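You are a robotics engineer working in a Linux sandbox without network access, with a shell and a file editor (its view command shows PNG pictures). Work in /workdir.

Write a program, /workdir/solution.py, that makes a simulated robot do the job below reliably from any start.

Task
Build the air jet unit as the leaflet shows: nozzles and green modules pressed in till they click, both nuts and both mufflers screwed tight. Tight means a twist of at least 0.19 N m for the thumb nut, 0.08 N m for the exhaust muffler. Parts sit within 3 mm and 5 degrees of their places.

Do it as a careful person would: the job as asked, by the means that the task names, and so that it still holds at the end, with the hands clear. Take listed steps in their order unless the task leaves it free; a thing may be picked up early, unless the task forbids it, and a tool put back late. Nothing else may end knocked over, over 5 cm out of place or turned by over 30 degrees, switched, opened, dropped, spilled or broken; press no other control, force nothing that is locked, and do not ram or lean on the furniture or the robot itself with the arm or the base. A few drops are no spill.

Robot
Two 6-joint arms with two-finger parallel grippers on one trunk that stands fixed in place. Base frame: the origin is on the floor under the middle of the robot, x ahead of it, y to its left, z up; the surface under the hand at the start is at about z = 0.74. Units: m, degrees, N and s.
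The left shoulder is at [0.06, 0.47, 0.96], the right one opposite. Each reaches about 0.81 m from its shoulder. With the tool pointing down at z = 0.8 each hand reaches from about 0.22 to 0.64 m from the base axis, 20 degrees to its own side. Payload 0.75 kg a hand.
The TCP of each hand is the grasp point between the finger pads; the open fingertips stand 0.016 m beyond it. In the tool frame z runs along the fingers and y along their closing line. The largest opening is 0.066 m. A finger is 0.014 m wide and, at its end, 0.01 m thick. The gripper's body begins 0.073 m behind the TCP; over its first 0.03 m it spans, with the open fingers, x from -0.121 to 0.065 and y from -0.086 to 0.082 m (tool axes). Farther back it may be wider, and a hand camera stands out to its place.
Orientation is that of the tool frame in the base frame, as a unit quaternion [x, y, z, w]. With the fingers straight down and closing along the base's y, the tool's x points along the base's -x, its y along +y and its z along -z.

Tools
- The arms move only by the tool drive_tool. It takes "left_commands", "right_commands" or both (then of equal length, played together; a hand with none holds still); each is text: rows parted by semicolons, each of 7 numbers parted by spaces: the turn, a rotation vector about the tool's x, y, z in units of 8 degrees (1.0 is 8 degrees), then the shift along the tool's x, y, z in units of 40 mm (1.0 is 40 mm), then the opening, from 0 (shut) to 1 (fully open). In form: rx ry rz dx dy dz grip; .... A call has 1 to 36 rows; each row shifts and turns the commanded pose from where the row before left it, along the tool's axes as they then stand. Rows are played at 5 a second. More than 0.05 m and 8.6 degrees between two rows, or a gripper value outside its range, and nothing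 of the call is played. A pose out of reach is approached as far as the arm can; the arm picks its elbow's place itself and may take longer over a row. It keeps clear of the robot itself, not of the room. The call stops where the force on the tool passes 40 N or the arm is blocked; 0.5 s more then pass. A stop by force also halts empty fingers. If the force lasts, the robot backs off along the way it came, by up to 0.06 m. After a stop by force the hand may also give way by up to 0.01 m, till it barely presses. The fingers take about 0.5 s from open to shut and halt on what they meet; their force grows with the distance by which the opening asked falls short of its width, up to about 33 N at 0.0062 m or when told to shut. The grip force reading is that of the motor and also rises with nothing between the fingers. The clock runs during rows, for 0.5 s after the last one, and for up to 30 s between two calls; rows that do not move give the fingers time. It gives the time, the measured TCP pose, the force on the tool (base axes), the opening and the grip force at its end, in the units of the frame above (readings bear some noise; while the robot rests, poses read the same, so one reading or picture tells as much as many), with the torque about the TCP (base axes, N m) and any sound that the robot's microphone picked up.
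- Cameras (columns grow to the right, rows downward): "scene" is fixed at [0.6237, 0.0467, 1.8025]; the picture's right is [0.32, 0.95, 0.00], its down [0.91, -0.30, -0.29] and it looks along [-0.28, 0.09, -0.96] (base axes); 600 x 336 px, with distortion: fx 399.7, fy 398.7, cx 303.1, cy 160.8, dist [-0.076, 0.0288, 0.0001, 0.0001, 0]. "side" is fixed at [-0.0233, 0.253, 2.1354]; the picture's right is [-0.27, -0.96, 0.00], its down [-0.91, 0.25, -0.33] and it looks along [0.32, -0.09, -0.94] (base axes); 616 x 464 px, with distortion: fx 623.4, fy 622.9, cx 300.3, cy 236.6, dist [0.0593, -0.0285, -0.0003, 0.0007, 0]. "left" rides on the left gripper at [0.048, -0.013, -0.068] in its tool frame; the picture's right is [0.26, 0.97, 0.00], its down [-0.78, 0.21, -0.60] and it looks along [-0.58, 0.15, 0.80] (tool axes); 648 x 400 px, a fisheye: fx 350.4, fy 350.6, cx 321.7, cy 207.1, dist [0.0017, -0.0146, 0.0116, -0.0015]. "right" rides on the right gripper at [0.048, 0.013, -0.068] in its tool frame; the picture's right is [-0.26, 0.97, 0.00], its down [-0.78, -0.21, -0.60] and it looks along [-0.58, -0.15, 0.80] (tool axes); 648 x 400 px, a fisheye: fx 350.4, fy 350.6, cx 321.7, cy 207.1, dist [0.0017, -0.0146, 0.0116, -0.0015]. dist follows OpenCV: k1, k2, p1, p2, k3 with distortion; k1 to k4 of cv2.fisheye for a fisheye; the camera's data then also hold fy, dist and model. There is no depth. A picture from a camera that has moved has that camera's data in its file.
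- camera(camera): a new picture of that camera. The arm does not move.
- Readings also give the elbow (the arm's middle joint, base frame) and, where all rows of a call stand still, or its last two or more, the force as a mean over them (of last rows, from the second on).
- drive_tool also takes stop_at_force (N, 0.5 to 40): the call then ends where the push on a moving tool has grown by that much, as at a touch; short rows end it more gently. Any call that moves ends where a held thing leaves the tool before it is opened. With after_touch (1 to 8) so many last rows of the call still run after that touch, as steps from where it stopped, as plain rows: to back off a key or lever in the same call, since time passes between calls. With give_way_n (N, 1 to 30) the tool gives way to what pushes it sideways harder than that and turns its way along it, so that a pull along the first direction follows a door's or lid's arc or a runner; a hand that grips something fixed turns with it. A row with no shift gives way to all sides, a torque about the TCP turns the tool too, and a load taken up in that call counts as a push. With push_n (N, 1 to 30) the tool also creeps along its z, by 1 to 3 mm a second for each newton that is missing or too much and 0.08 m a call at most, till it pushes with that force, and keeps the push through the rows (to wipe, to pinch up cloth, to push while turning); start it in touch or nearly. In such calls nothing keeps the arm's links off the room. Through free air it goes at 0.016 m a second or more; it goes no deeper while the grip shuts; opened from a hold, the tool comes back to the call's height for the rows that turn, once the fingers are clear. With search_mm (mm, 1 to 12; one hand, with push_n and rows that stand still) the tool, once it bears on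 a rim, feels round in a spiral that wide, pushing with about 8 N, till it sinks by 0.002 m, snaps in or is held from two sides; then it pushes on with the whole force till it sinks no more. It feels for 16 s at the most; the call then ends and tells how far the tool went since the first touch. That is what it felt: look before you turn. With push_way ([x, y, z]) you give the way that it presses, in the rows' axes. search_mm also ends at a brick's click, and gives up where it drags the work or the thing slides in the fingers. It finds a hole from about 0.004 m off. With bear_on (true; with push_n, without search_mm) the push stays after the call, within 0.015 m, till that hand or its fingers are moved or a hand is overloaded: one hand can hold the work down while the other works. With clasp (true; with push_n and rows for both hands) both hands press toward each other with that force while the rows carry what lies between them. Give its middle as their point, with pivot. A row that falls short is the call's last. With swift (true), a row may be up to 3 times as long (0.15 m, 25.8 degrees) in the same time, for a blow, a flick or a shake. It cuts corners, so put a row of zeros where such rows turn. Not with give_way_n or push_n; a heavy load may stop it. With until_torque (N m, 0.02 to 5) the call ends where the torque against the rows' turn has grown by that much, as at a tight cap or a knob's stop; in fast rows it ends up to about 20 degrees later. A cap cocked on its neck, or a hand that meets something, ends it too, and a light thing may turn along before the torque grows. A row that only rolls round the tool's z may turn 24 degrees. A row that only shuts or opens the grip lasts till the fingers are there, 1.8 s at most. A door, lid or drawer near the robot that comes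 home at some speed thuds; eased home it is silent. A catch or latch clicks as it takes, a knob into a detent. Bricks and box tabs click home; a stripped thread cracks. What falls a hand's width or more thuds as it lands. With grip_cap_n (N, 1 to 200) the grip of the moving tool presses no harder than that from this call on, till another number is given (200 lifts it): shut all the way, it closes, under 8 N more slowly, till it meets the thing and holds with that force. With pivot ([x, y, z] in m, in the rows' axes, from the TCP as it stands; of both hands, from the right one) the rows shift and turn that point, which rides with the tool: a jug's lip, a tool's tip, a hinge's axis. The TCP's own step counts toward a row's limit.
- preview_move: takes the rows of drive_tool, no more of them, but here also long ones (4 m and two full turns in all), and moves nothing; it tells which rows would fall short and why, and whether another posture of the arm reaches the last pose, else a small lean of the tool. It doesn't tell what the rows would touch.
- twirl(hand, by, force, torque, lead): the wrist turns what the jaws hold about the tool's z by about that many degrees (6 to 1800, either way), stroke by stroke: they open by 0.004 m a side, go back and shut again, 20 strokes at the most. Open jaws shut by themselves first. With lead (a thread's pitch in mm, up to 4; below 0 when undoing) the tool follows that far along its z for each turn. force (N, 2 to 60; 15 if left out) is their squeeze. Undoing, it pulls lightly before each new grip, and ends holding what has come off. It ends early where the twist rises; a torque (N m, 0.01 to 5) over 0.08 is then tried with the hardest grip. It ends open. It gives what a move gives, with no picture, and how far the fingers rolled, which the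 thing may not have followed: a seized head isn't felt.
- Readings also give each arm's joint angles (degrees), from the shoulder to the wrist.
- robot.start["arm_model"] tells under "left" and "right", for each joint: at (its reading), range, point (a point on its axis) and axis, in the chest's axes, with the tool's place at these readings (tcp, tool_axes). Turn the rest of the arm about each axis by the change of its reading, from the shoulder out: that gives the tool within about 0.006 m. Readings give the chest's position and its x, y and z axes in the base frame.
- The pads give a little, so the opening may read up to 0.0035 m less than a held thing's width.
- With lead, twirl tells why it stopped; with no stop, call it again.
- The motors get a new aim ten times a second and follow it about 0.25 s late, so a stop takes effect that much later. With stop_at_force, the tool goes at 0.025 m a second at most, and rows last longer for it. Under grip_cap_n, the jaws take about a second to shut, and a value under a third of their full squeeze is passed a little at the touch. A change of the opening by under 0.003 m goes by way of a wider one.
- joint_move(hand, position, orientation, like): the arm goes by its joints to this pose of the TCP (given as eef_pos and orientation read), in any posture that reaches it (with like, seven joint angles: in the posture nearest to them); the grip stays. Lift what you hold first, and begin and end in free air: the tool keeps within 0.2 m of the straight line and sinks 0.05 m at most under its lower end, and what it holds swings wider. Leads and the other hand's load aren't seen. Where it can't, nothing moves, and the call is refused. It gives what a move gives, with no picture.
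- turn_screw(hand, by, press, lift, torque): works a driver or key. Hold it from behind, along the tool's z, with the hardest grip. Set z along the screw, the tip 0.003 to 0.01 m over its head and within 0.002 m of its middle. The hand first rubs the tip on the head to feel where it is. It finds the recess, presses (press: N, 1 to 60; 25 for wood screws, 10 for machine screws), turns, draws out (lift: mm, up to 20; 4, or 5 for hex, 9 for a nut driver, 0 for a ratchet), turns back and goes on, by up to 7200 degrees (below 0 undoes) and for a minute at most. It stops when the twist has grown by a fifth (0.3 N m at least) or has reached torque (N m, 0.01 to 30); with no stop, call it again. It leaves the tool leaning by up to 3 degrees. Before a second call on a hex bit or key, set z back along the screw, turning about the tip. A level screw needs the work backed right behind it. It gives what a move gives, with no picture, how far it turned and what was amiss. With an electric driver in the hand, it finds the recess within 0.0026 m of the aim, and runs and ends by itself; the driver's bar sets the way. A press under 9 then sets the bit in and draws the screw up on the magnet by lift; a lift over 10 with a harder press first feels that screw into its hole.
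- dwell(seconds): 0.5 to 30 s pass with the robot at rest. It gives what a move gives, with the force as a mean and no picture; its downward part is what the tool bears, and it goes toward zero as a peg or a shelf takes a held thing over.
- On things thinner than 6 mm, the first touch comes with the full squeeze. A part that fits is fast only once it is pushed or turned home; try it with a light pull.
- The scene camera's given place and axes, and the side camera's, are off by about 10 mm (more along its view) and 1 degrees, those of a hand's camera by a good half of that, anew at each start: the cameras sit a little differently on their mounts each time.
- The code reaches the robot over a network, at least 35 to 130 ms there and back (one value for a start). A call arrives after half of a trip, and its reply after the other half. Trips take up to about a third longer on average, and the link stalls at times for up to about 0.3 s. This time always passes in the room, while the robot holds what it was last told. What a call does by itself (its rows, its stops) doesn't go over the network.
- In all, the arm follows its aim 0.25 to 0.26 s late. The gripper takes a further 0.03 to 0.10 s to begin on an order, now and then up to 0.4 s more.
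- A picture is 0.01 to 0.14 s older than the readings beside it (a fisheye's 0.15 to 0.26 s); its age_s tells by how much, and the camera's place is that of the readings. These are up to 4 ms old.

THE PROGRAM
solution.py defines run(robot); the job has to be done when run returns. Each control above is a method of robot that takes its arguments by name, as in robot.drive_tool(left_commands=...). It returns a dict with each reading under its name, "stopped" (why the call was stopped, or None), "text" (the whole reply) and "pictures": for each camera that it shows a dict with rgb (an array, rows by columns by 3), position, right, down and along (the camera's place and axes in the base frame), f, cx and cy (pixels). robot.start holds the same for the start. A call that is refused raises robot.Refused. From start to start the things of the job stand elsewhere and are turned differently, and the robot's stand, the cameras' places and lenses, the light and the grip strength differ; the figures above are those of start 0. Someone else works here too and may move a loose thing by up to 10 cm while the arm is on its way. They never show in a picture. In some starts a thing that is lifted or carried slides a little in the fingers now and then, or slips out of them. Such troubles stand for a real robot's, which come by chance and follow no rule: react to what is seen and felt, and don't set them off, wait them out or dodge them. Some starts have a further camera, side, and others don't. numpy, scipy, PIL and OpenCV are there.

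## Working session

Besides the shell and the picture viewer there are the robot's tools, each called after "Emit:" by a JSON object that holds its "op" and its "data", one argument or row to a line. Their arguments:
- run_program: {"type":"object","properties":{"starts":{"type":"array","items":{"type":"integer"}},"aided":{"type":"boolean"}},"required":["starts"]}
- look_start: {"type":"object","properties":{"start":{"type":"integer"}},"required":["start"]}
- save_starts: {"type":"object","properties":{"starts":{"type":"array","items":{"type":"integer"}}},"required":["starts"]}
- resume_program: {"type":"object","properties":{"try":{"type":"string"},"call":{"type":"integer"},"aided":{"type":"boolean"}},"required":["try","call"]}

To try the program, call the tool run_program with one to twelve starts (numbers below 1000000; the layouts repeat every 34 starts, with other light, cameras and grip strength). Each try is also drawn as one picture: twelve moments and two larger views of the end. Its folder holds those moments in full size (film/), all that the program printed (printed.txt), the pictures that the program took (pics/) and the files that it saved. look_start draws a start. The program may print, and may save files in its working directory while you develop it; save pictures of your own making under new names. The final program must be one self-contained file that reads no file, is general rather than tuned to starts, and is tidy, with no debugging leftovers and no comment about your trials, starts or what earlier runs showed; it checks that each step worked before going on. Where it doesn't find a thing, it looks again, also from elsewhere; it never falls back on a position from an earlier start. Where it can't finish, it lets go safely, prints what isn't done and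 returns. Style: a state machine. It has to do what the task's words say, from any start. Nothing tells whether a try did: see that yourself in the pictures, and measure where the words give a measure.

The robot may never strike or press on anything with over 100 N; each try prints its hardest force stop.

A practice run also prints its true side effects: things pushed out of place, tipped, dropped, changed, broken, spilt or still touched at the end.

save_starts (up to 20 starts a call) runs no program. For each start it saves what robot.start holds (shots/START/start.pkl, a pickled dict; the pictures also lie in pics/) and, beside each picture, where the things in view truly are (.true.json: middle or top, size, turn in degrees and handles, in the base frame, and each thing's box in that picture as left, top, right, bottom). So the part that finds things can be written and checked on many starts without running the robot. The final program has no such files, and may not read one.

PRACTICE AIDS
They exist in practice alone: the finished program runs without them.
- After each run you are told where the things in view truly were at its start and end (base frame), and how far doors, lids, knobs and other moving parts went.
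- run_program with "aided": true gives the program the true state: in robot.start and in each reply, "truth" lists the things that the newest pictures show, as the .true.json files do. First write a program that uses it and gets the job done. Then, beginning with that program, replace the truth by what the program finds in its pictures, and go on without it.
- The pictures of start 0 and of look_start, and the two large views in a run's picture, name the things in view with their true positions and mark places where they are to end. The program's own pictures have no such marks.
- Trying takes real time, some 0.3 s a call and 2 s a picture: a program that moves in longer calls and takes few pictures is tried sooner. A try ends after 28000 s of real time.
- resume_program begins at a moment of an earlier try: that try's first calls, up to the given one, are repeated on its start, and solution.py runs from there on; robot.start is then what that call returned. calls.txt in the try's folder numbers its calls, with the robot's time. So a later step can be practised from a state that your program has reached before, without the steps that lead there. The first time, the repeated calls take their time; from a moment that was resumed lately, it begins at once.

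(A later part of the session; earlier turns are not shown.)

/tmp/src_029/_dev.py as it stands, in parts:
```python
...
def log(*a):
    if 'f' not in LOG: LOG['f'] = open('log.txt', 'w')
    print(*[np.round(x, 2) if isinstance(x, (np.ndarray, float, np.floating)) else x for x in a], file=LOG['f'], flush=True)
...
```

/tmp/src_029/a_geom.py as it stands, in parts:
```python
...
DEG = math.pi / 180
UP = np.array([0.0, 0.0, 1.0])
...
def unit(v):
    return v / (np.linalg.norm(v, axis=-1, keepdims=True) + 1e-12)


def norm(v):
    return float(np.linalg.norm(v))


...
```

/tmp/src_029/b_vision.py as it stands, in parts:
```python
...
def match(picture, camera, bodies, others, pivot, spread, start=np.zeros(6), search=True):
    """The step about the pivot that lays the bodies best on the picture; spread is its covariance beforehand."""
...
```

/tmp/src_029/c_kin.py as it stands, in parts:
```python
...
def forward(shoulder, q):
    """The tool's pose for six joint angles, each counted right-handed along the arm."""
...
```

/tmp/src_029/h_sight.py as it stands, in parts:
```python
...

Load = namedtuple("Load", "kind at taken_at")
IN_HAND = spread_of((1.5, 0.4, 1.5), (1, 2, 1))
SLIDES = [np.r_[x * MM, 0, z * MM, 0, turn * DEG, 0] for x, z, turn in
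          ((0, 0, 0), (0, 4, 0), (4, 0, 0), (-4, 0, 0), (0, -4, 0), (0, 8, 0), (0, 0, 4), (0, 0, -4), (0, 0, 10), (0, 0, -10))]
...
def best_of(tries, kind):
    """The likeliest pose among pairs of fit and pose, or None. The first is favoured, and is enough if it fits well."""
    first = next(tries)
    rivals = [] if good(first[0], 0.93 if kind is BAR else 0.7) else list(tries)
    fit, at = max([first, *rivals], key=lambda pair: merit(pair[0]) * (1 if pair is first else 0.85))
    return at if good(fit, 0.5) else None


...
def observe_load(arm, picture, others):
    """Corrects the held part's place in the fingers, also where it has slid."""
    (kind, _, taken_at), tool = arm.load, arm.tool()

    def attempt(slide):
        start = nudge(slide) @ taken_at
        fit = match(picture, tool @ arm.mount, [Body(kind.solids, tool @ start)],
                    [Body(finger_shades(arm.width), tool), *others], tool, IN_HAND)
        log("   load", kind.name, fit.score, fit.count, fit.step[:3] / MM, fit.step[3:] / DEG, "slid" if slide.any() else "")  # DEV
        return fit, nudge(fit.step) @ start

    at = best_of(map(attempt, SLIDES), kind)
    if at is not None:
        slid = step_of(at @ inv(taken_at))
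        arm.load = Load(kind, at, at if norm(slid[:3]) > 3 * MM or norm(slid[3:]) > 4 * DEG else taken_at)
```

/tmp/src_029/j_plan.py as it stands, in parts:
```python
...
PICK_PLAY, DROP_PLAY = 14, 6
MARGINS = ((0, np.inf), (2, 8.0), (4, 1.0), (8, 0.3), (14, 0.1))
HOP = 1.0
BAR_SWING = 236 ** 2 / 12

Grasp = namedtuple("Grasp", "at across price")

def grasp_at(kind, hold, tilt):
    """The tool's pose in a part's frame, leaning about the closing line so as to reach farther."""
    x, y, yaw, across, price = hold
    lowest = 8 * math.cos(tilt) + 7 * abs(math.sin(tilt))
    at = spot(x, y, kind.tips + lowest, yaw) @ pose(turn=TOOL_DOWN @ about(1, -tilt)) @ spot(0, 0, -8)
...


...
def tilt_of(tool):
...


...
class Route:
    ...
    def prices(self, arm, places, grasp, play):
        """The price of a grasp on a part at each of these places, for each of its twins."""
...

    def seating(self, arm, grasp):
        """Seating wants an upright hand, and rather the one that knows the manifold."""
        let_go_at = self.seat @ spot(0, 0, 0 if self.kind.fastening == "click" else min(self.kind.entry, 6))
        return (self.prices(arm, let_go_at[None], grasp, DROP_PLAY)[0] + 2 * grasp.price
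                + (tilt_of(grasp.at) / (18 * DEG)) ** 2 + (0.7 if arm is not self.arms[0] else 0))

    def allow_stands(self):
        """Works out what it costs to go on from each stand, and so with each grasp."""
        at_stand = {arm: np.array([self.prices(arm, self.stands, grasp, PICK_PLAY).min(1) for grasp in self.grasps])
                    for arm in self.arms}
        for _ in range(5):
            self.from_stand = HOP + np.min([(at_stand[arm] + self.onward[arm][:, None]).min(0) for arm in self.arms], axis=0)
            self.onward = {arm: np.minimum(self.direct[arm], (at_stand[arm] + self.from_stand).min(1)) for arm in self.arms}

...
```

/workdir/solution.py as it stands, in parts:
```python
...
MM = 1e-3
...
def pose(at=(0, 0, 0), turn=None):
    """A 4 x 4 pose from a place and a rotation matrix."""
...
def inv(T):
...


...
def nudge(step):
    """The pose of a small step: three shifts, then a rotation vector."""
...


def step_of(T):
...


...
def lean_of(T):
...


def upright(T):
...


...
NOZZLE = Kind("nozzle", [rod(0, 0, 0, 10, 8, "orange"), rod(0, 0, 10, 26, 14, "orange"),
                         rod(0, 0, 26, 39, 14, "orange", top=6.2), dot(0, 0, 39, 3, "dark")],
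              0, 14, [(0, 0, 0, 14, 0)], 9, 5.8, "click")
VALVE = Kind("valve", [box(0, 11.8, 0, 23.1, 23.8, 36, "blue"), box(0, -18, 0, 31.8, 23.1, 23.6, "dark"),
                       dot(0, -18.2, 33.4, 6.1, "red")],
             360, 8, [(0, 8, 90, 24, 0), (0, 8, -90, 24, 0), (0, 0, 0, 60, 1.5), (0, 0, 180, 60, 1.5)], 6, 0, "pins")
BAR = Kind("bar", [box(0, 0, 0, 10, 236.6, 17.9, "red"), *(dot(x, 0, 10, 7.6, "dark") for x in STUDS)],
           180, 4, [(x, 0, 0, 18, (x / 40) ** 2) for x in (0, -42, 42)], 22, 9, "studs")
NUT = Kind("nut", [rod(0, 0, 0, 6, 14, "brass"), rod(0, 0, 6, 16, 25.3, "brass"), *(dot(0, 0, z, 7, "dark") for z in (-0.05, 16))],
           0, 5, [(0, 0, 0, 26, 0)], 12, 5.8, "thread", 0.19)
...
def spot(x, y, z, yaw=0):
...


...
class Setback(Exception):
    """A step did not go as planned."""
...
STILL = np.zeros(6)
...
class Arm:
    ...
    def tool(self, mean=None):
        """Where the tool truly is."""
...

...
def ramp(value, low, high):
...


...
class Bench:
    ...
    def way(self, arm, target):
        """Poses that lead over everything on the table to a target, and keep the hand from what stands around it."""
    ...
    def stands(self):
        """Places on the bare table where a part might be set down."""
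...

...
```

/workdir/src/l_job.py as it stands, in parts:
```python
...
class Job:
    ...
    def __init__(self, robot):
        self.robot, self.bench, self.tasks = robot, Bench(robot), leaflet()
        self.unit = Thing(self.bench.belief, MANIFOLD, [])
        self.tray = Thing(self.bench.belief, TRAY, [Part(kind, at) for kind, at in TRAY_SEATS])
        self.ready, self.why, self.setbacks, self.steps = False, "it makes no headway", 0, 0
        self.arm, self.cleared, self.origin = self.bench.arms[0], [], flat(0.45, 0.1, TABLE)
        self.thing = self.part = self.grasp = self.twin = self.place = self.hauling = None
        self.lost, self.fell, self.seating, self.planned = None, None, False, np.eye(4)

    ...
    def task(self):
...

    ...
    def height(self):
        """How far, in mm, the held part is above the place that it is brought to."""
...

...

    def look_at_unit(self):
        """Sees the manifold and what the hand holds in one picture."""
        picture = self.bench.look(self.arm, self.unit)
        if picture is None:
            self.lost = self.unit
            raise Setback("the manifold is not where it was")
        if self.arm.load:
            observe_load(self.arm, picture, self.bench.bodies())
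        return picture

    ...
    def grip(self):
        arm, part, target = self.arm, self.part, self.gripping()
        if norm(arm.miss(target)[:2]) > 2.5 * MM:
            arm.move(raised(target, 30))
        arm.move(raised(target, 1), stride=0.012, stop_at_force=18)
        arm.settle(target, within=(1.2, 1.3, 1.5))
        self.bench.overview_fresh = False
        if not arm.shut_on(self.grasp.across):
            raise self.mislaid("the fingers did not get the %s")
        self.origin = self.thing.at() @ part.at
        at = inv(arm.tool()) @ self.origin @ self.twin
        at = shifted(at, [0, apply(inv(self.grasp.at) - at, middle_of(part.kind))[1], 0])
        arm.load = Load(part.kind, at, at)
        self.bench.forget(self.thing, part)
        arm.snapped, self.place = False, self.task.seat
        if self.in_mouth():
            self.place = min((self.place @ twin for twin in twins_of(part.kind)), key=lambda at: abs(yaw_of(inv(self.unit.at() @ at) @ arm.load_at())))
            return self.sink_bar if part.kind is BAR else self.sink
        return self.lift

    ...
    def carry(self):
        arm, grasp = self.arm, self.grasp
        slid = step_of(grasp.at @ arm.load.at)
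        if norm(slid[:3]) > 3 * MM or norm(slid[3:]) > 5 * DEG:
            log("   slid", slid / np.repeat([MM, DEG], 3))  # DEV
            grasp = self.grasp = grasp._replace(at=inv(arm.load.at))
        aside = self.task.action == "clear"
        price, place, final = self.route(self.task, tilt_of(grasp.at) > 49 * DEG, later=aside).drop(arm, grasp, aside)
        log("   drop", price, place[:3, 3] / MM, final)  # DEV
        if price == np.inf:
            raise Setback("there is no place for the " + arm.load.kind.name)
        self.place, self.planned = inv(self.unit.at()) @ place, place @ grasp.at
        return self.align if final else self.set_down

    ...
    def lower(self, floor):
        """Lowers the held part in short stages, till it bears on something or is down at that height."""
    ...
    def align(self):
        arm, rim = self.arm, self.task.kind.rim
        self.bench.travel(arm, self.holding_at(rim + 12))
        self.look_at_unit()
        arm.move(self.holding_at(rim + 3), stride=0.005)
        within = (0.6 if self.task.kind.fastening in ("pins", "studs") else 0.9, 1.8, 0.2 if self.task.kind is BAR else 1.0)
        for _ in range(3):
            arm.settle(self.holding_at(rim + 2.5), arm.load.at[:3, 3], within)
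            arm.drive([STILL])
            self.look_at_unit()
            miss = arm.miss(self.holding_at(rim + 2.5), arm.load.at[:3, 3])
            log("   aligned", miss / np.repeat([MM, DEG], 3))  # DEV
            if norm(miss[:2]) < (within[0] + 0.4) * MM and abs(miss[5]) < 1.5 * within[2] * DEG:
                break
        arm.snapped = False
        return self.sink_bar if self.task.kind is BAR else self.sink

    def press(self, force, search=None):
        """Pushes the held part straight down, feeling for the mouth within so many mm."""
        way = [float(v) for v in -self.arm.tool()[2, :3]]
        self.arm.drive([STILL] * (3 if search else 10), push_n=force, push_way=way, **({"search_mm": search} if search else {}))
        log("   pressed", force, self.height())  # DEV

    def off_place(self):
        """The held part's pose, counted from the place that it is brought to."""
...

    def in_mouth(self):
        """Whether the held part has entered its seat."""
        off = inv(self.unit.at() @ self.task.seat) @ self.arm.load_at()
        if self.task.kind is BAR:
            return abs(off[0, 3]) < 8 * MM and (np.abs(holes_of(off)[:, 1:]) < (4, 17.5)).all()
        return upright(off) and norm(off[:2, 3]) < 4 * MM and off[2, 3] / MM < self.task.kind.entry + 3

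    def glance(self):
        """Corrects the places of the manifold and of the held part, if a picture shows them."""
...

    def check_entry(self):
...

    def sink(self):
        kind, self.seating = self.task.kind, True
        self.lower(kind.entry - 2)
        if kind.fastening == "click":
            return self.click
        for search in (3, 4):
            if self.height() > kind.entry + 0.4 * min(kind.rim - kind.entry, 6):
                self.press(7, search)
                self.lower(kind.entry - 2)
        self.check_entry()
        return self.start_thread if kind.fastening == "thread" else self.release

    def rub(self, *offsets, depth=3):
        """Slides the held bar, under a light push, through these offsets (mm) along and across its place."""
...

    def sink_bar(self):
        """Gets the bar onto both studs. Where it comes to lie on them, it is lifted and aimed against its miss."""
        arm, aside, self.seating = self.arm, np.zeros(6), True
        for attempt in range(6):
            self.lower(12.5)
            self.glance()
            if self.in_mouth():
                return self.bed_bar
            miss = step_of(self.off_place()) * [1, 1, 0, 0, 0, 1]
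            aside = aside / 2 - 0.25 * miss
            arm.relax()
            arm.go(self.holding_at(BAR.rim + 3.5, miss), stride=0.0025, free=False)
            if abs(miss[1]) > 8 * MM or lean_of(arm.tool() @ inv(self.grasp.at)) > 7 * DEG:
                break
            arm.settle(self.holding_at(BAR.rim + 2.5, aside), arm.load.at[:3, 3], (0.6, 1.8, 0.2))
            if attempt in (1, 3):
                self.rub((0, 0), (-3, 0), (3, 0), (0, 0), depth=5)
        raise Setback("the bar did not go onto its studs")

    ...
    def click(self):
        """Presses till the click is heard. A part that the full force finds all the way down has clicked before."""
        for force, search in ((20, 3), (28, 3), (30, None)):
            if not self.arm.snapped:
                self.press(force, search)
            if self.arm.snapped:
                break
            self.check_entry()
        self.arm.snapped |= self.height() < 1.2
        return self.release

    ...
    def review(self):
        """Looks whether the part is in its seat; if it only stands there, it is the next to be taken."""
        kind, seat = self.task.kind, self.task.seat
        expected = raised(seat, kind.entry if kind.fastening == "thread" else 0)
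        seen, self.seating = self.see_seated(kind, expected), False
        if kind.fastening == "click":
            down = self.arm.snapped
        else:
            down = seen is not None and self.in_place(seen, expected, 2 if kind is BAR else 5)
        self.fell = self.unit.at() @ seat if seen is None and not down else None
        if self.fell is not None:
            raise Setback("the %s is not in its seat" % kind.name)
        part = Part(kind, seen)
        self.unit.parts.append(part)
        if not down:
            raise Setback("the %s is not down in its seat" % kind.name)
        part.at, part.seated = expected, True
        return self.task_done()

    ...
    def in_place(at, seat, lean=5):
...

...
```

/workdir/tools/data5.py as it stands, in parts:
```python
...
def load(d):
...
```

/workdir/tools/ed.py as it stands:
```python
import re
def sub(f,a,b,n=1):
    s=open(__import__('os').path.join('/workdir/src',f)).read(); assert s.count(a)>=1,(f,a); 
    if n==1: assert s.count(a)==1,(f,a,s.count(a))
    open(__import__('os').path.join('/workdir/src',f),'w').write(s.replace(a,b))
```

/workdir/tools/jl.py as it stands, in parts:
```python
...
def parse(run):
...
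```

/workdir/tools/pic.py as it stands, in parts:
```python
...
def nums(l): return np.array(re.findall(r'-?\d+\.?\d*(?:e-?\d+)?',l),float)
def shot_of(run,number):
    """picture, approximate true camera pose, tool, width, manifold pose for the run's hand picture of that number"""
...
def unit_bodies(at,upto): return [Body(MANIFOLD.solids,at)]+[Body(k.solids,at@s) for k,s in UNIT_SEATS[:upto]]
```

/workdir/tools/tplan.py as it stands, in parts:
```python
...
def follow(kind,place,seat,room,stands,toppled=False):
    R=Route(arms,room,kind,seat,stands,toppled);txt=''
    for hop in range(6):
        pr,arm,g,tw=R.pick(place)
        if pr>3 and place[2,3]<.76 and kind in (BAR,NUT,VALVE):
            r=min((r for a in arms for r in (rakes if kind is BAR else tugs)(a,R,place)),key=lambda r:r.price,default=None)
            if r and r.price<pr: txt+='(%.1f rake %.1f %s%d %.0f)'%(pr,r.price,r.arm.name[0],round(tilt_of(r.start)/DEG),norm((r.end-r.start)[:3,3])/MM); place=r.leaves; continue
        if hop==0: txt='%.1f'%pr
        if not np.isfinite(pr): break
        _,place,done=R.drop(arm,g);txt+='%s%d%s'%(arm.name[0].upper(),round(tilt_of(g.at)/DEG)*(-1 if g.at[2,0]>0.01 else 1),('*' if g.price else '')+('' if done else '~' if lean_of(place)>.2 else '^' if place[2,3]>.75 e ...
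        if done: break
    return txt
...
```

```bash
cd /workdir; diff -rq src /tmp/src_029 | grep -v pycache; python3 - <<'E'
import sys; sys.path[:0]=['/workdir/src','/workdir/tools']
from pic import *
import collections
R=collections.defaultdict(list)
for f in sorted(glob.glob('runs/02[2-9]_start*/log.txt')):
    st='';J=None
    for l in open(f):
        if l.startswith('STATE'): w=l.split(); st=w[1]; kind=w[-1]; first=True; J0=J
        if re.match(r' +J ',l): J=l
        if st=='click' and first and 'went since' in l and J0:
            first=False
            d=nums(l.split('touch:')[1].split(']')[0])*1000
            v=nums(J0); side=1 if J0.split()[2]=='l' else -1
            sh=np.array([.06,.47*side,.96]); T=forward(sh,v[2:8]*DEG)
            rad=unit((T[:3,3]-sh)*[1,1,0]); tan=np.cross(UP,rad)
            ang=math.degrees(math.acos(min(1,abs(unit(T[:3,0]*[1,1,0])@rad))))
            R[kind].append((ang,d@rad,d@tan,d@T[:3,0],d@T[:3,1],'snap' in l,tilt_of(T)/DEG,norm((T[:3,3]-sh)[:2]),f[5:17]))
for k,v in R.items():
    a=np.array([x[:8] for x in v],float); print(k,len(a))
    for lo,hi in ((0,15),(15,30),(30,45),(45,60),(60,91)):
        m=(a[:,0]>=lo)&(a[:,0]<hi)
        if m.any(): print('  ang',lo,hi,'n',m.sum(),'radial %.1f+-%.1f tang %.1f+-%.1f |x| max %.1f |y| max %.1f nosnap %d'%(a[m,1].mean(),a[m,1].std(),a[m,2].mean(),a[m,2].std(),np.abs(a[m,3]).max(),np.abs(a[m,4]).max(),(a[m,5]==0).sum()))
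    for x in v:
        if not x[5] or abs(x[3])>3.5: print('    ',np.round(np.array(x[:8],float),2),x[8])
E
```

```text
nozzle 201
  ang 0 15 n 94 radial 0.9+-1.9 tang 0.1+-0.4 |x| max 12.2 |y| max 3.0 nosnap 9
  ang 15 30 n 55 radial 0.5+-0.9 tang -0.2+-0.5 |x| max 3.8 |y| max 2.0 nosnap 1
  ang 30 45 n 32 radial 0.2+-0.8 tang -0.2+-0.5 |x| max 2.9 |y| max 2.2 nosnap 0
  ang 45 60 n 17 radial 0.1+-0.4 tang 0.0+-0.3 |x| max 1.7 |y| max 0.9 nosnap 0
  ang 60 91 n 3 radial -0.0+-0.1 tang 0.1+-0.0 |x| max 0.6 |y| max 0.1 nosnap 0
     [ 0.09  3.8   0.15 -3.8   0.03  0.    1.34  0.48] 022_start52/
     [24.92  3.02 -1.76 -3.79 -0.49  1.    2.    0.5 ] 022_start52/
     [ 0.88  3.98  0.33 -3.08  0.18  0.   10.79  0.52] 022_start66/
     [24.31 -0.45 -0.88  0.04 -0.99  0.    3.89  0.48] 026_start106
     [ 5.38  4.2  -1.09 -4.37 -0.43  0.    3.64  0.45] 026_start124
     [ 6.1   5.02  0.08 -4.88 -0.12  0.    3.8   0.5 ] 029_start155
     [ 8.09  0.2  -0.1  -0.23 -0.08  0.   15.58  0.5 ] 029_start155
     [ 8.06  0.66  0.11 -0.64  0.2   0.   15.58  0.5 ] 029_start155
     [  7.26  15.57   0.14 -12.21  -0.77   0.    14.78   0.5 ] 029_start155
     [ 7.77 -0.62  0.17  0.61  0.08  0.   15.97  0.5 ] 029_start155
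     [ 8.43 -2.2   0.14  2.25 -0.18  0.   15.05  0.5 ] 029_start155
module 162
  ang 15 30 n 13 radial -0.1+-0.8 tang 0.0+-0.4 |x| max 2.8 |y| max 0.9 nosnap 0
  ang 30 45 n 50 radial -0.1+-1.0 tang 0.1+-0.5 |x| max 3.8 |y| max 4.2 nosnap 1
  ang 45 60 n 72 radial 0.1+-0.5 tang 0.3+-0.5 |x| max 2.7 |y| max 1.4 nosnap 1
  ang 60 91 n 27 radial -0.1+-0.5 tang -0.0+-0.5 |x| max 2.5 |y| max 2.6 nosnap 1
     [34.41 -4.03 -0.54  3.81  1.4   1.    3.54  0.48] 022_start66/
     [46.58  0.24 -0.45 -0.48 -0.14  0.   14.33  0.61] 025_start79/
     [42.03 -0.03 -0.28  0.21 -0.19  0.    0.67  0.43] 025_start83/
     [77.06  0.    0.    0.01  0.    0.    4.47  0.38] 029_start155
```

```bash
cd /workdir; cat > /tmp/e30.py <<'E'
import sys; sys.path.insert(0,'/workdir/tools')
from ed import sub
H,J,L='src/h_sight.py','src/j_plan.py','src/l_job.py'
sub(H,'''Load = namedtuple("Load", "kind at taken_at")''','''Load = namedtuple("Load", "kind at taken_at missed", defaults=[0])''')
sub(H,'''SLIDES = [''','''ALONG_PADS = np.array([1, 0, 1, 0, 1, 0])
SLIDES = [''')
sub(H,'''    """Corrects the held part's place in the fingers, also where it has slid."""
    (kind, _, taken_at), tool = arm.load, arm.tool()
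''','''    """Corrects the held part's place in the fingers, also where it has slid along the pads; counts the pictures that miss it."""
    (kind, _, taken_at, missed), tool = arm.load, arm.tool()
''')
sub(H,'''        return fit, nudge(fit.step) @ start

    at = best_of(map(attempt, SLIDES), kind)
    if at is not None:
        slid = step_of(at @ inv(taken_at))
        arm.load = Load(kind, at, at if norm(slid[:3]) > 3 * MM or norm(slid[3:]) > 4 * DEG else taken_at)''',
'''        strain = (fit.step ** 2 / np.diag(IN_HAND)) @ (1 - ALONG_PADS)
        return fit._replace(score=fit.score * math.exp(-max(strain - 2, 0) / 40)), nudge(fit.step) @ start

    at = best_of(map(attempt, SLIDES), kind)
    if at is None:
        arm.load = arm.load._replace(missed=missed + 1)
    else:
        slid = step_of(at @ inv(taken_at)) * ALONG_PADS
        arm.load = Load(kind, at, nudge(slid) @ taken_at if norm(slid[:3]) > 3 * MM or norm(slid[3:]) > 4 * DEG else taken_at)''')

sub(J,'''HOP = 1.0
''','''HOP = 1.0
# The price of setting a part down at the table's front edge, over which it could tumble or roll.
BRINK = {VALVE.name: 0.8, NUT.name: 2.5}
''')
sub(J,'''        for _ in range(5):
            self.from_stand = HOP + np.min(''','''        hop = HOP + BRINK.get(self.kind.name, 0) * ramp(self.stands[:, 0, 3] - self.stands[:, 0, 3].min(), 0.16, 0)
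        for _ in range(5):
            self.from_stand = hop + np.min(''')
sub(J,'''        """Seating wants an upright hand, and rather the one that knows the manifold."""
        let_go_at = self.seat @ spot(0, 0, 0 if self.kind.fastening == "click" else min(self.kind.entry, 6))
        return (self.prices(arm, let_go_at[None], grasp, DROP_PLAY)[0] + 2 * grasp.price
''','''        """Seating wants an upright hand, and rather the one that knows the manifold.

        A pressing arm also pushes outward, so a nozzle is best held by pads that face that way.
        """
        let_go_at = self.seat @ spot(0, 0, 0 if self.kind.fastening == "click" else min(self.kind.entry, 6))
        tipping = (self.seat @ self.twins @ grasp.at)[:, :2, 0] @ unit((self.seat[:3, 3] - arm.shoulder)[:2])
        return (self.prices(arm, let_go_at[None], grasp, DROP_PLAY)[0] + 2 * grasp.price + 0.4 * (self.kind is NOZZLE) * tipping ** 4
''')

sub(L,'''        self.lost, self.fell, self.seating, self.planned = None, None, False, np.eye(4)''',
'''        self.lost, self.fell, self.seating, self.bottomed, self.planned = None, None, False, False, np.eye(4)''')
sub(L,'''        arm.snapped, self.place = False, self.task.seat
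''','''        arm.snapped, self.bottomed, self.place = False, False, self.task.seat
''')
sub(L,'''        aside = self.task.action == "clear"
''','''        aside = self.task.action == "clear" or self.load_in_doubt()
''')
sub(L,'''    def look_at_unit(self):''','''    def load_in_doubt(self):
        """Whether the held part, unseen in the last pictures, is better put down and taken anew."""
        return self.arm.load.missed > 1 and self.setbacks < 5

    def look_at_unit(self):''')
sub(L,'''            if norm(miss[:2]) < (within[0] + 0.4) * MM and abs(miss[5]) < 1.5 * within[2] * DEG:
                break
''','''            if self.load_in_doubt():
                raise Setback("the %s has shifted in the fingers" % self.task.kind.name)
            if norm(miss[:2]) < (within[0] + 0.4) * MM and abs(miss[5]) < 1.5 * within[2] * DEG:
                break
''')
sub(L,'''        return upright(off) and norm(off[:2, 3]) < 4 * MM and off[2, 3] / MM < self.task.kind.entry + 3
''','''        if self.task.kind is NOZZLE and (self.arm.load.missed or lean_of(off) > 5.5 * DEG):
            return False
        return upright(off) and norm(off[:2, 3]) < 4 * MM and -5 < off[2, 3] / MM < self.task.kind.entry + 3
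''')
sub(L,'''        """Gets the bar onto both studs. Where it comes to lie on them, it is lifted and aimed against its miss."""
        arm, aside, self.seating = self.arm, np.zeros(6), True
        for attempt in range(6):
            self.lower(12.5)
            self.glance()
            if self.in_mouth():
                return self.bed_bar
            miss = step_of(self.off_place()) * [1, 1, 0, 0, 0, 1]
''','''        """Gets the bar onto both studs. Where it comes to lie on them, it is aimed anew, rubbed along, or felt round with.

        One end on its stud tells the bar's place lengthwise better than the pictures do.
        """
        arm, aside, span, self.seating = self.arm, np.zeros(6), min(3 + self.setbacks, 5), True
        for attempt in range(6):
            self.lower(12.5)
            for search in (4, 5) if attempt in (3, 5) else ():
                if self.height() > 13.5:
                    self.press(7, search)
            self.glance()
            if self.in_mouth():
                return self.bed_bar
            if self.height() < 17.3:
                back = pose((-self.off_place()[0, 3], 0, 0))
                arm.load = arm.load._replace(at=arm.load.at @ back, taken_at=arm.load.taken_at @ back)
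            miss = step_of(self.off_place()) * [1, 1, 0, 0, 0, 1]
''')
sub(L,'''self.rub((0, 0), (-3, 0), (3, 0), (0, 0), depth=5)''','''self.rub((0, 0), (-span, 0), (span, 0), (0, 0), depth=5)''')
sub(L,'''        """Presses till the click is heard. A part that the full force finds all the way down has clicked before."""
        for force, search in ((20, 3), (28, 3), (30, None)):
            if not self.arm.snapped:
                self.press(force, search)
            if self.arm.snapped:
                break
            self.check_entry()
        self.arm.snapped |= self.height() < 1.2
        return self.release''','''        """Presses till the click is heard. A part that stays all the way down under the harder press has clicked before."""
        for force in (20, 28):
            if not self.arm.snapped:
                self.press(force, 3)
            if self.arm.snapped:
                break
            self.check_entry()
        self.bottomed = self.height() < 1.2 and not self.arm.load.missed
        return self.release''')
sub(L,'''    def press(self, force, search=None):''','''    def press(self, force, search):''')
sub(L,'''[STILL] * (3 if search else 10), push_n=force, push_way=way, **({"search_mm": search} if search else {}))''','''[STILL] * 3, push_n=force, push_way=way, search_mm=search)''')
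sub(L,'''        if kind.fastening == "click":
            down = self.arm.snapped
        else:
            down = seen is not None and self.in_place(seen, expected, 2 if kind is BAR else 5)
''','''        down = seen is not None and self.in_place(seen, expected, 2 if kind is BAR else 5)
        if kind.fastening == "click":
            down = self.arm.snapped or (down and self.bottomed)
''')
E
python3 /tmp/e30.py && python3 build.py && python3 -c "import ast;ast.parse(open('solution.py').read())" && grep -n "Load(" src/*.py; cat runs/02[5-9]_start*/log.txt | awk '/^STATE/{k=$NF} /sunk/{gsub(/[\[\]]/," "); if(k!="bar" && $4<-3) print k,$0}' | head
```

```text
nozzle    sunk   10.36  -0.37 -13.42  -0.76   4.41  -0.71 
nozzle    sunk   16.65   0.29 -12.82   0.05  -1.85   0.51 Traceback (most recent call last):
  File "/tmp/e30.py", line 4, in <module>
    sub(H,'''Load = namedtuple("Load", "kind at taken_at")''','''Load = namedtuple("Load", "kind at taken_at missed", defaults=[0])''')
    ~~~^^^^^^^^^^^^^^^^^^^^^^^^^^^^^^^^^^^^^^^^^^^^^^^^^^^^^^^^^^^^^^^^^^^^^^^^^^^^^^^^^^^^^^^^^^^^^^^^^^^^^^^^^^^^^^^^^^^^^^^^^^^^^^^^
  File "/workdir/tools/ed.py", line 3, in sub
    s=open(__import__('os').path.join('/workdir/src',f)).read(); assert s.count(a)>=1,(f,a);
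      ~~~~^^^^^^^^^^^^^^^^^^^^^^^^^^^^^^^^^^^^^^^^^^^^^^
FileNotFoundError: [Errno 2] No such file or directory: '/workdir/src/src/h_sight.py'
```

```bash
cd /workdir; (timeout 550 python3 tools/tplan.py $(seq 0 2 33) nozzle nut valve > /tmp/p0.txt 2>&1 &  timeout 550 python3 tools/tplan.py $(seq 1 2 33) nozzle nut valve > /tmp/p1.txt 2>&1; wait); cat /tmp/p0.txt /tmp/p1.txt | sort -n | cut -c1-230
```

```text
0 no0.7L12 no1.0R6_L0 no1.0R6_L0 no1.0R0_L0 va0.4L0 va3.0L0_L6 va1.5L6 va2.8L18_L6 nu1.4R18_L0{l0:330} nu3.6R-26*_L0{l0:325}{l0:325}{l0:330} 42s
1 no1.2R12_L0 no1.0R6_L0 no1.0R6_L0 no1.0R0_L0 va0.5L0 va1.7L6 va2.3L0 va1.6L6 nu0.8L12{l0:330} nu1.4L24_L0{l0:330}{l0:330}{l0:330} 38s
2 no0.1L0 no0.1L0 no0.4L6 no1.0R6_L0 va1.3L0 va7.0L-10*_L12 va1.6L6 va1.6L6 nu0.1L0{l0:330} nu0.0L0{l0:325}{l0:325}{l0:330} 43s
3 no0.1L0 no0.1L6 no0.8L12 no1.0R0_L0 va0.5L0 va1.5L6 va1.4L0 va1.4L0 nu0.6L12{l0:325} nu1.3R18_L0{l0:325}{l0:325}{l0:325} 34s
4 no0.6L12 no1.0R6_L0 no1.0R6_L0 no1.0R0_L0 va6.7L-10*_L6 va1.4L0 va6.4L24_L0 va1.4L0 nu0.1L0{l0:325} nu0.1L0{l0:330}{l0:325}{l0:325} 54s
5 no0.1L6 no0.6L12 no1.0R6_L0 no1.0R0_L0 va0.4L0 va1.6L6 va1.5L0 va1.5L0 nu0.1L0{l0:330} nu0.9L12{l0:325}{l0:330}{l0:325} 31s
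6 no0.5L12 no1.1R6_L0 no1.0R6_L0 no1.2R0_L0 va0.5L0 va0.6L6 va0.6L6 va0.5L6 nu1.3R18_L0{l0:325} nu1.1R6_L0{l0:325}{l0:325}{l0:325} 14s
7 no0.1L6 no1.0R6^L0 no1.0R6^L0 no1.0R0^L0 va2.7L0 va2.7L0_L6 va2.6L0_L6 va1.4L0 nu1.3L18_L0{l0:325} nu1.4R18_L0{l0:325}{l0:325}{l0:325} 53s
8 no0.1L0 no0.1L6 no1.1R12^L0 no1.1R12^L0 va0.5L0 va1.6L6 va2.0L12 va1.4L0 nu2.3L42_L0{l0:325} nu1.4R12_L0{l0:330}{l0:325}{l0:325} 22s
9 no1.0R6_L0 no1.0R6_L0 no1.0R6_L0 no1.1R6_L0 va0.4L0 va1.4L0 va1.6L6 va2.0L6 nu0.6L12{l0:330} nu1.6R30_L0{l0:330}{l0:325}{l0:325} 29s
10 no0.8L12 no1.0R6_L0 no1.0R6_L0 no1.0R0_L0 va0.5L0 va7.1L6 va1.5L0 va4.3L12_L0 nu1.4L24_L0{l0:325} nu1.6R30_L0{l0:325}{l0:330}{l0:330} 33s
11 no0.1L0 no0.5L6 no1.3L24_L0 no1.3R24^L0 va0.4L0 va0.5L6 va0.5L6 va(13.5 rake 4.3 l36 30)L18 nu2.3L42_L0{l0:325} nu2.9R24_L18{l12:155}{l0:330}{l30:110} 17s
12 no0.1L6 no0.7L12 no1.0R6_L0 no1.0R0_L0 va0.4L0 va0.6L6 va0.6L6 va2.1L24_L6 nu0.6L12{l0:330} nu1.8R30_L0{l0:325}{l0:325}{l0:330} 15s
13 no0.9L12 no1.0R6_L0 no1.0R6_L0 no1.2R0_L0 va0.6L0 va8.0L-26*_L6 va1.5L0 va2.7L6_L6 nu0.1L0{l0:325} nu1.2R12_L0{l0:325}{l0:325}{l0:330} 29s
14 no0.5L6 no1.0R6_L0 no1.0R6_L0 no1.0R0_L0 va0.8L0 va2.4L6 va1.4L0 va1.7L6 nu0.1L0{l0:330} nu1.2R12_L0{l0:325}{l0:325}{l0:60} 30s
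15 no1.0R6_L0 no1.0R6_L0 no1.0R6_L0 no1.1R0_L6 va1.0L6 va1.5L0 va6.1L30*_L6 va3.6L42_L0 nu0.2L6{l0:325} nu1.5R18_L6{l12:140}{l0:325}{l0:330} 31s
16 no0.5L12 no1.0R6_L0 no1.0R6_L0 no1.0R0_L0 va0.7L6 va1.6L6 va1.5L0 va3.0R30_L0 nu0.1L0{l0:325} nu1.3R18_L0{l0:325}{l0:100}{l0:325} 29s
17 no0.1L0 no0.6L12 no1.2R6^L0 no1.1R0^L0 va0.6L0 va1.4L0 va1.6L6 va1.4L0 nu0.1L0{l0:330} nu1.3L18_L0{l0:330}{l0:330}{l0:325} 32s
18 no1.0R6_L0 no1.0R6_L0 no1.0R6_L0 no1.0R0_L0 va0.4L0 va0.6L6 va0.6L6 va1.8L18 nu0.7L12{l0:325} nu1.6R30_L0{l0:330}{l0:330}{l0:325} 18s
19 no0.9L12 no1.0R6_L0 no1.0R6_L0 no1.0R0_L0 va0.7L6 va1.6L6 va1.8L6 va1.6L6 nu1.4L24_L0{l0:325} nu1.8R36_L0{l0:330}{l0:330}{l0:330} 24s
20 no0.6L12 no1.0R6^L0 no1.1R6^L0 no1.0R0_L0 va0.5L0 va1.6L6 va1.6L0 va1.6L6 nu0.1L0{l0:330} nu2.1R36_L0{l0:330}{l0:330}{l0:325} 26s
21 no0.1L0 no0.5L6 no1.1R6_L0 no1.1R6_L0 va0.4L0 va2.8L12 va1.4L0 va1.5L0 nu2.2R30_L12{l0:330} nu2.3R30_L12{l0:325}{l0:325}{l0:325} 28s
22 no0.1L0 no0.2L6 no1.0R6_L0 no1.0R0_L0 va6.8L-26*_L0 va1.5L0 va1.5L0 va3.2L30_L6 nu0.1L0{l0:325} nu0.1L0{l0:330}{l0:45}{l0:30} 37s
23 no1.0R6_L0 no1.0R6_L0 no1.0R6_L0 no1.3R0_L0 va0.5L0 va1.6L6 va1.4L0 va1.6L6 nu0.7L6{l0:325} nu0.6L12{l0:330}{l0:325}{l0:325} 28s
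24 no1.0R6_L0 no1.0R6_L0 no1.0R6_L0 no1.1R0_L0 va4.8L0 va1.4L0 va1.6L6 va1.4L0 nu0.1L0{l0:330} nu2.1R42_L0{l0:325}{l0:55}{l0:330} 53s
25 no1.1R6_L0 no1.0R6_L0 no1.0R6_L0 no1.0R0_L0 va0.4L0 va3.5L30_L6 va1.6L6 va1.4L0 nu1.1R0_L0{l0:325} nu1.6L30_L0{l0:330}{l0:325}{l0:325} 36s
26 no1.0R6_L0 no1.0R6_L0 no1.0R6_L0 no1.0R0_L0 va0.5L0 va1.6L6 va1.7L6 va1.6L6 nu1.8L36_L0{l0:325} nu1.4R24_L0{l0:330}{l0:330}{l0:330} 29s
27 no0.6L12 no1.3L18 no1.1R12_L0 no1.0R0_L0 va0.9L6 va4.7L30_L6 va2.6L0_L6 va(6.7 rake 4.7 l42 90)L0 nu1.3L18{l36:125} nu11.2L36_L0{l0:330}{l18:130}{l0:330} 41s
28 no1.2R12_L0 no1.0R6_L0 no1.0R6_L0 no1.0R0_L0 va0.4L0 va1.6L6 va2.5L0 va1.4L0 nu1.6L30_L0{l0:325} nu2.6R42_L0{l0:330}{l0:325}{l0:325} 39s
29 no1.1R12_L0 no1.0R6_L0 no1.0R6_L0 no1.2R0_L6 va0.4L0 va2.7L6_L6 va1.7L6 va(5.9 rake 5.2 l42 60)L0 nu0.1L0{l0:325} nu2.6L42_L6{l12:135}{l0:330}{l0:325} 26s
30 no0.1L0 no0.6L12 no1.0R6^L0 no1.0R0^L0 va0.8L0 va0.7L6 va1.5L0 va0.6L6 nu1.4L18_L0{l0:330} nu1.5R24^L0{l0:325}{l0:330}{l0:330} 22s
31 no0.1L0 no0.1L0 no0.4L6 no1.0R0_L0 va1.1L6 va1.6L6 va5.8L36_L6 va1.5L0 nuinf{l0:330} nu0.1L0{l0:325}{l0:330}{l0:325} 40s
32 no0.6L12 no1.0R6_L0 no1.0R6_L0 no1.0R0_L0 va0.5L0 va1.4L0 va1.6L6 va2.8L0_L6 nu1.6R30_L0{l0:330} nu3.1R48_L0{l0:330}{l0:330}{l0:330} 27s
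33 no0.1L0 no0.6L12 no1.0R6_L0 no1.0R0_L0 va0.5L0 va0.6L6 va1.7L0 va1.7L6_L6 nu0.1L0{l0:325} nu0.1L0{l0:325}{l0:330}{l0:325} 22s
```

```bash
cd /workdir; cat /tmp/p0.txt /tmp/p1.txt | sort -n > /tmp/base.txt; sed -i "s#'src/h_sight.py','src/j_plan.py','src/l_job.py'#'h_sight.py','j_plan.py','l_job.py'#" /tmp/e30.py; python3 /tmp/e30.py && python3 build.py && python3 -c "import ast;ast.parse(open('solution.py').read())" && grep -n "Load(" src/*.py | cut -c1-140
sed -i "s#else '_'))#else '_%d'%(place[0,3]*100) if kind is NUT else '_'))#" tools/tplan.py
sed -i "s#if done: break#if done and kind is NOZZLE: txt+='<%d'%math.degrees(math.acos(min(1,abs(unit((place@g.at)[:2,0])@unit((place[:3,3]-arm.shoulder)[:2])))))\n        if done: break#" tools/tplan.py
(timeout 560 python3 tools/tplan.py $(seq 0 2 33) nozzle nut > /tmp/p0.txt 2>&1 &  timeout 560 python3 tools/tplan.py $(seq 1 2 33) nozzle nut > /tmp/p1.txt 2>&1; wait); cat /tmp/p0.txt /tmp/p1.txt | sort -n | sed 's/{[^}]*}//g' | cut -c1-200
```

```text
2428 lines
src/h_sight.py:79:        arm.load = Load(kind, at, nudge(slid) @ taken_at if norm(slid[:3]) > 3 * MM or norm(slid[3:]) > 4 * DEG else taken
src/l_job.py:278:        arm.load = Load(part.kind, at, at)
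0 no0.7L12<71 no1.0R6_L0<76 no1.0R6_L0<82 no1.0R0_L0<76 nu1.4R24_46L0 nu3.6R-26*_46L0 15s
1 no1.2R12_L0<78 no1.0R6_L0<81 no1.0R6_L0<77 no1.0R0_L0<72 nu0.8L12 nu1.4L24_56L0 12s
2 no0.1L0<75 no0.2L0<47 no0.4L6<49 no1.1R6_L0<51 nu0.1L0 nu0.0L0 5s
3 no0.1L0<81 no0.2L6<55 no0.8L12<73 no1.0R0_L0<62 nu0.6L12 nu1.3R18_44L0 7s
4 no0.7L12<74 no1.1R6_L0<69 no1.0R6_L0<80 no1.0R0_L0<76 nu0.1L0 nu0.1L0 7s
5 no0.2L6<72 no0.6L12<68 no1.1R6_L0<79 no1.0R0_L0<75 nu0.1L0 nu0.9L12 7s
6 no0.6L12<73 no1.1R6_L0<64 no1.1R6_L0<67 no1.2R0_L0<72 nu1.4R18_40L6 nu1.3R6_40L6 11s
7 no0.2L6<74 no1.1R6^L0<63 no1.1R6^L0<66 no1.1R0^L0<56 nu1.3L18_56L0 nu1.6R18_46L6 13s
8 no0.1L0<82 no0.2L6<71 no1.1R12^L0<75 no1.1R12^L0<80 nu2.3L42_57L0 nu2.2R24_50L12 7s
9 no1.0R6_L0<76 no1.0R6_L0<69 no1.0R6_L0<80 no1.1R6_L0<76 nu0.6L12 nu1.7R30_48L0 10s
10 no0.8L12<73 no1.0R6_L0<71 no1.0R6_L0<82 no1.0R0_L0<78 nu1.4L24_56L0 nu1.6R30_44L0 14s
11 no0.1L0<79 no0.5L6<67 no1.4L24_L0<64 no1.4R24^L0<61 nu2.3L42_60L0 nu2.9R24_52L18 8s
12 no0.2L6<74 no0.8L12<70 no1.1R6_L0<81 no1.0R0_L0<77 nu0.6L12 nu3.0R30_48L12 9s
13 no0.9L12<70 no1.1R6_L0<80 no1.1R6_L0<77 no1.2R0_L0<73 nu0.1L0 nu1.3R12_38L0 13s
14 no0.6L6<82 no1.1R6_L0<77 no1.1R6_L0<73 no1.0R0_L0<68 nu0.1L0 nu1.2R12_42L0 13s
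15 no1.1R6_L0<81 no1.1R6_L0<77 no1.1R6_L0<74 no1.3R0_L6<42 nu0.2L6 nu3.1R18_38L6 10s
16 no0.6L12<69 no1.1R6_L0<65 no1.1R6_L0<62 no1.1R0_L0<60 nu0.1L0 nu1.3R18_40L0 10s
17 no0.1L0<81 no0.6L12<68 no1.2R6^L0<78 no1.1R0^L0<60 nu0.1L0 nu1.3L18_56L0 9s
18 no1.1R6_L0<78 no1.0R6_L0<82 no1.1R6_L0<79 no1.0R0_L0<75 nu0.7L12 nu2.3L42_57L0 8s
19 no0.9L12<70 no1.1R6_L0<61 no1.1R6_L0<59 no1.1R0_L0<56 nu1.4L24_56L0 nu2.4R36_44L6 13s
20 no0.6L12<78 no1.2R6^L0<67 no1.2R6^L0<85 no1.1R0_L0<60 nu0.1L0 nu2.1R36_48L0 11s
21 no0.1L0<81 no0.5L6<77 no1.2R6_L0<72 no1.2R6_L0<68 nu2.2R30_50L12 nu2.3R30_50L12 10s
22 no0.1L0<79 no0.3L6<65 no1.0R6_L0<76 no1.0R0_L0<72 nu0.1L0 nu0.1L0 6s
23 no1.1R6_L0<80 no1.0R6_L0<77 no1.0R6_L0<73 no1.3R0_L0<70 nu0.7L6 nu0.6L12 11s
24 no1.1R6_L0<76 no1.1R6_L0<71 no1.1R6_L0<68 no1.1R0_L0<65 nu0.1L0 nu2.1R42_48L0 17s
25 no1.1R6_L0<80 no1.1R6_L0<77 no1.1R6_L0<73 no1.0R0_L0<70 nu1.4L18_57L0 nu1.6L30_57L0 13s
26 no1.0R6_L0<77 no1.0R6_L0<81 no1.0R6_L0<79 no1.0R0_L0<75 nu1.9L36_57L0 nu2.3R30_44L12 15s
27 no1.0L12<7 no1.3L18<69 no1.1R12_L0<72 no1.0R0_L0<75 nu1.3L18 nu11.2L36_60L0 13s
28 no1.2R12_L0<81 no1.1R6_L0<77 no1.1R6_L0<74 no1.0R0_L0<70 nu1.6L30_56L0 nu2.9R42_50L6 15s
29 no1.1R12_L0<82 no1.0R6_L0<79 no1.0R6_L0<76 no1.5R0_L6<43 nu0.1L0 nu2.6L42_60L6 9s
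30 no0.1L0<78 no0.7L12<81 no1.1R6^L0<70 no1.0R0^L0<74 nu1.4L18_56L0 nu2.0R24_42L6 10s
31 no0.1L0<68 no0.1L0<57 no0.4L6<80 no1.0R0_L0<76 nuinf nu0.1L0 5s
32 no0.6L12<72 no1.1R6_L0<83 no1.1R6_L0<79 no1.0R0_L0<75 nu3.3R30_54L24_57L0 nu4.7R42_56L30_60L0 13s
33 no0.1L0<79 no0.6L12<74 no1.0R6_L0<71 no1.0R0_L0<83 nu0.1L0 nu0.1L0 5s
```

```bash
cd /workdir; sed -i 's/BRINK = {VALVE.name: 0.8, NUT.name: 2.5}/BRINK = {VALVE.name: 0.6, NUT.name: 1.6}/' src/j_plan.py; python3 build.py; cat > /tmp/tl.py <<'E'
import sys; sys.path[:0]=['/workdir/src','/workdir/tools']
from pic import *
import h_sight; h_sight.log=lambda *a:None
class A: pass
for run,kind,tilt,ns in (('029_start150',BAR,0,range(91,106)),('029_start157',BAR,12,range(84,92))):
    a=A(); start=inv(grasp_at(kind,kind.holds[0],tilt*DEG).at); a.load=Load(kind,start,start)
    for n in ns:
        p,cam,tool,a.width,M,a.mount=shot_of(run,n); a.tool=lambda:tool
        observe_load(a,p,unit_bodies(M,8))
        print(run,n,a.load.missed,np.round(step_of(a.load.at@inv(start))/np.repeat([MM,DEG],3),1))
E
python3 /tmp/tl.py; python3 -m pyflakes solution.py 2>&1 | head; timeout 200 python3 tools/tplan.py 32 26 19 15 12 nut | sed 's/{[^}]*}//g'
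```

```text
2428 lines
029_start150 91 0 [ 0.2  0.1  0.4 -0.3 -0.1 -0.3]
029_start150 92 0 [ 0.1  0.1  0.2 -0.2 -0.2 -0.2]
029_start150 93 0 [-0.1  0.1  0.3 -0.5 -2.8 -0.3]
029_start150 94 0 [-0.1  0.1  0.3 -0.5 -2.8 -0.3]
029_start150 95 0 [-0.  -0.1 -0.2 -0.7 -4.  -0.3]
029_start150 96 0 [ 0.1 -0.  -0.7  0.2 -7.7  0.7]
029_start150 97 0 [-0.1  0.3  1.  -1.1 -8.8  1.2]
029_start150 98 0 [ 0.1 -0.  -0.5 -0.  -6.9  0.4]
029_start150 99 0 [ 0.1 -0.  -0.5 -0.1 -6.8  0.3]
029_start150 100 0 [ 0.1 -0.  -0.5 -0.1 -7.   0.3]
029_start150 101 0 [ 0.1 -0.  -0.5 -0.1 -7.   0.3]
029_start150 102 0 [ 0.1 -0.  -0.5 -0.  -7.   0.3]
029_start150 103 0 [ 0.1 -0.  -0.5 -0.  -6.7  0.3]
029_start150 104 0 [ 0.1 -0.  -0.6  0.  -6.6  0.4]
029_start150 105 0 [ 0.1  0.  -0.5 -0.1 -7.1  0.2]
029_start157 84 0 [ 3.9 -0.1  0.6 -0.2 -4.  -0.6]
029_start157 85 0 [ 3.9  0.2  1.4 -0.1 -2.6 -1.2]
029_start157 86 0 [ 4.   0.2  1.4 -0.2 -1.7 -1.1]
029_start157 87 0 [ 3.6 -0.   0.4 -0.4 -0.3 -0.6]
029_start157 88 0 [ 4.1  0.1  0.1 -0.2  1.  -0.4]
029_start157 89 0 [ 4.5  0.1 -0.1 -0.2  2.4 -0.4]
029_start157 90 0 [ 8.   0.1 -1.2 -0.   2.5 -0.1]
029_start157 91 0 [ 8.   0.  -1.5 -0.1  3.7 -0.1]
python3.13: No module named pyflakes
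32 nu3.2R30_54L24_57L0 nu4.7R48_34L0 8s
26 nu1.9L36_57L0 nu2.3R30_34L0 6s
19 nu1.4L24_56L0 nu2.4R36_44L6 6s
15 nu0.2L6 nu2.5R18_38L6 3s
12 nu0.6L12 nu3.0R30_48L12 4s
```

```bash
cd /workdir; python3 - <<'E'
import sys; sys.path.insert(0,'/workdir/tools')
from ed import sub
sub('h_sight.py','''    at = best_of(map(attempt, SLIDES), kind)
''','''    # Seen from its end, a bar that has slid lengthwise can't be told from one that dips.
    at = best_of((attempt(slide) for slide in SLIDES if kind is not BAR or not slide[0]), kind)
''')
E
python3 build.py; python3 /tmp/tl.py | tail -8; cp solution.py /tmp/sol_030.py; rm -rf /tmp/src_030; cp -r src /tmp/src_030
```

```text
2429 lines
029_start157 84 0 [-0.2 -0.1  1.2 -0.5 -3.  -0.8]
029_start157 85 0 [-0.4 -0.1  1.3 -0.8 -1.1 -1.5]
029_start157 86 0 [-0.4 -0.   1.4 -0.8 -0.3 -1.4]
029_start157 87 0 [-0.3  0.2  1.6 -0.2  0.  -0.7]
029_start157 88 0 [-0.1 -0.   1.1 -0.7  1.8 -0.6]
029_start157 89 0 [ 0.2  0.   1.1 -0.7  3.2 -0.5]
029_start157 90 0 [ 0.2  0.1  1.1 -0.6  3.9 -0.4]
029_start157 91 0 [ 0.7  0.1  0.9 -0.4  4.8 -0.4]
```

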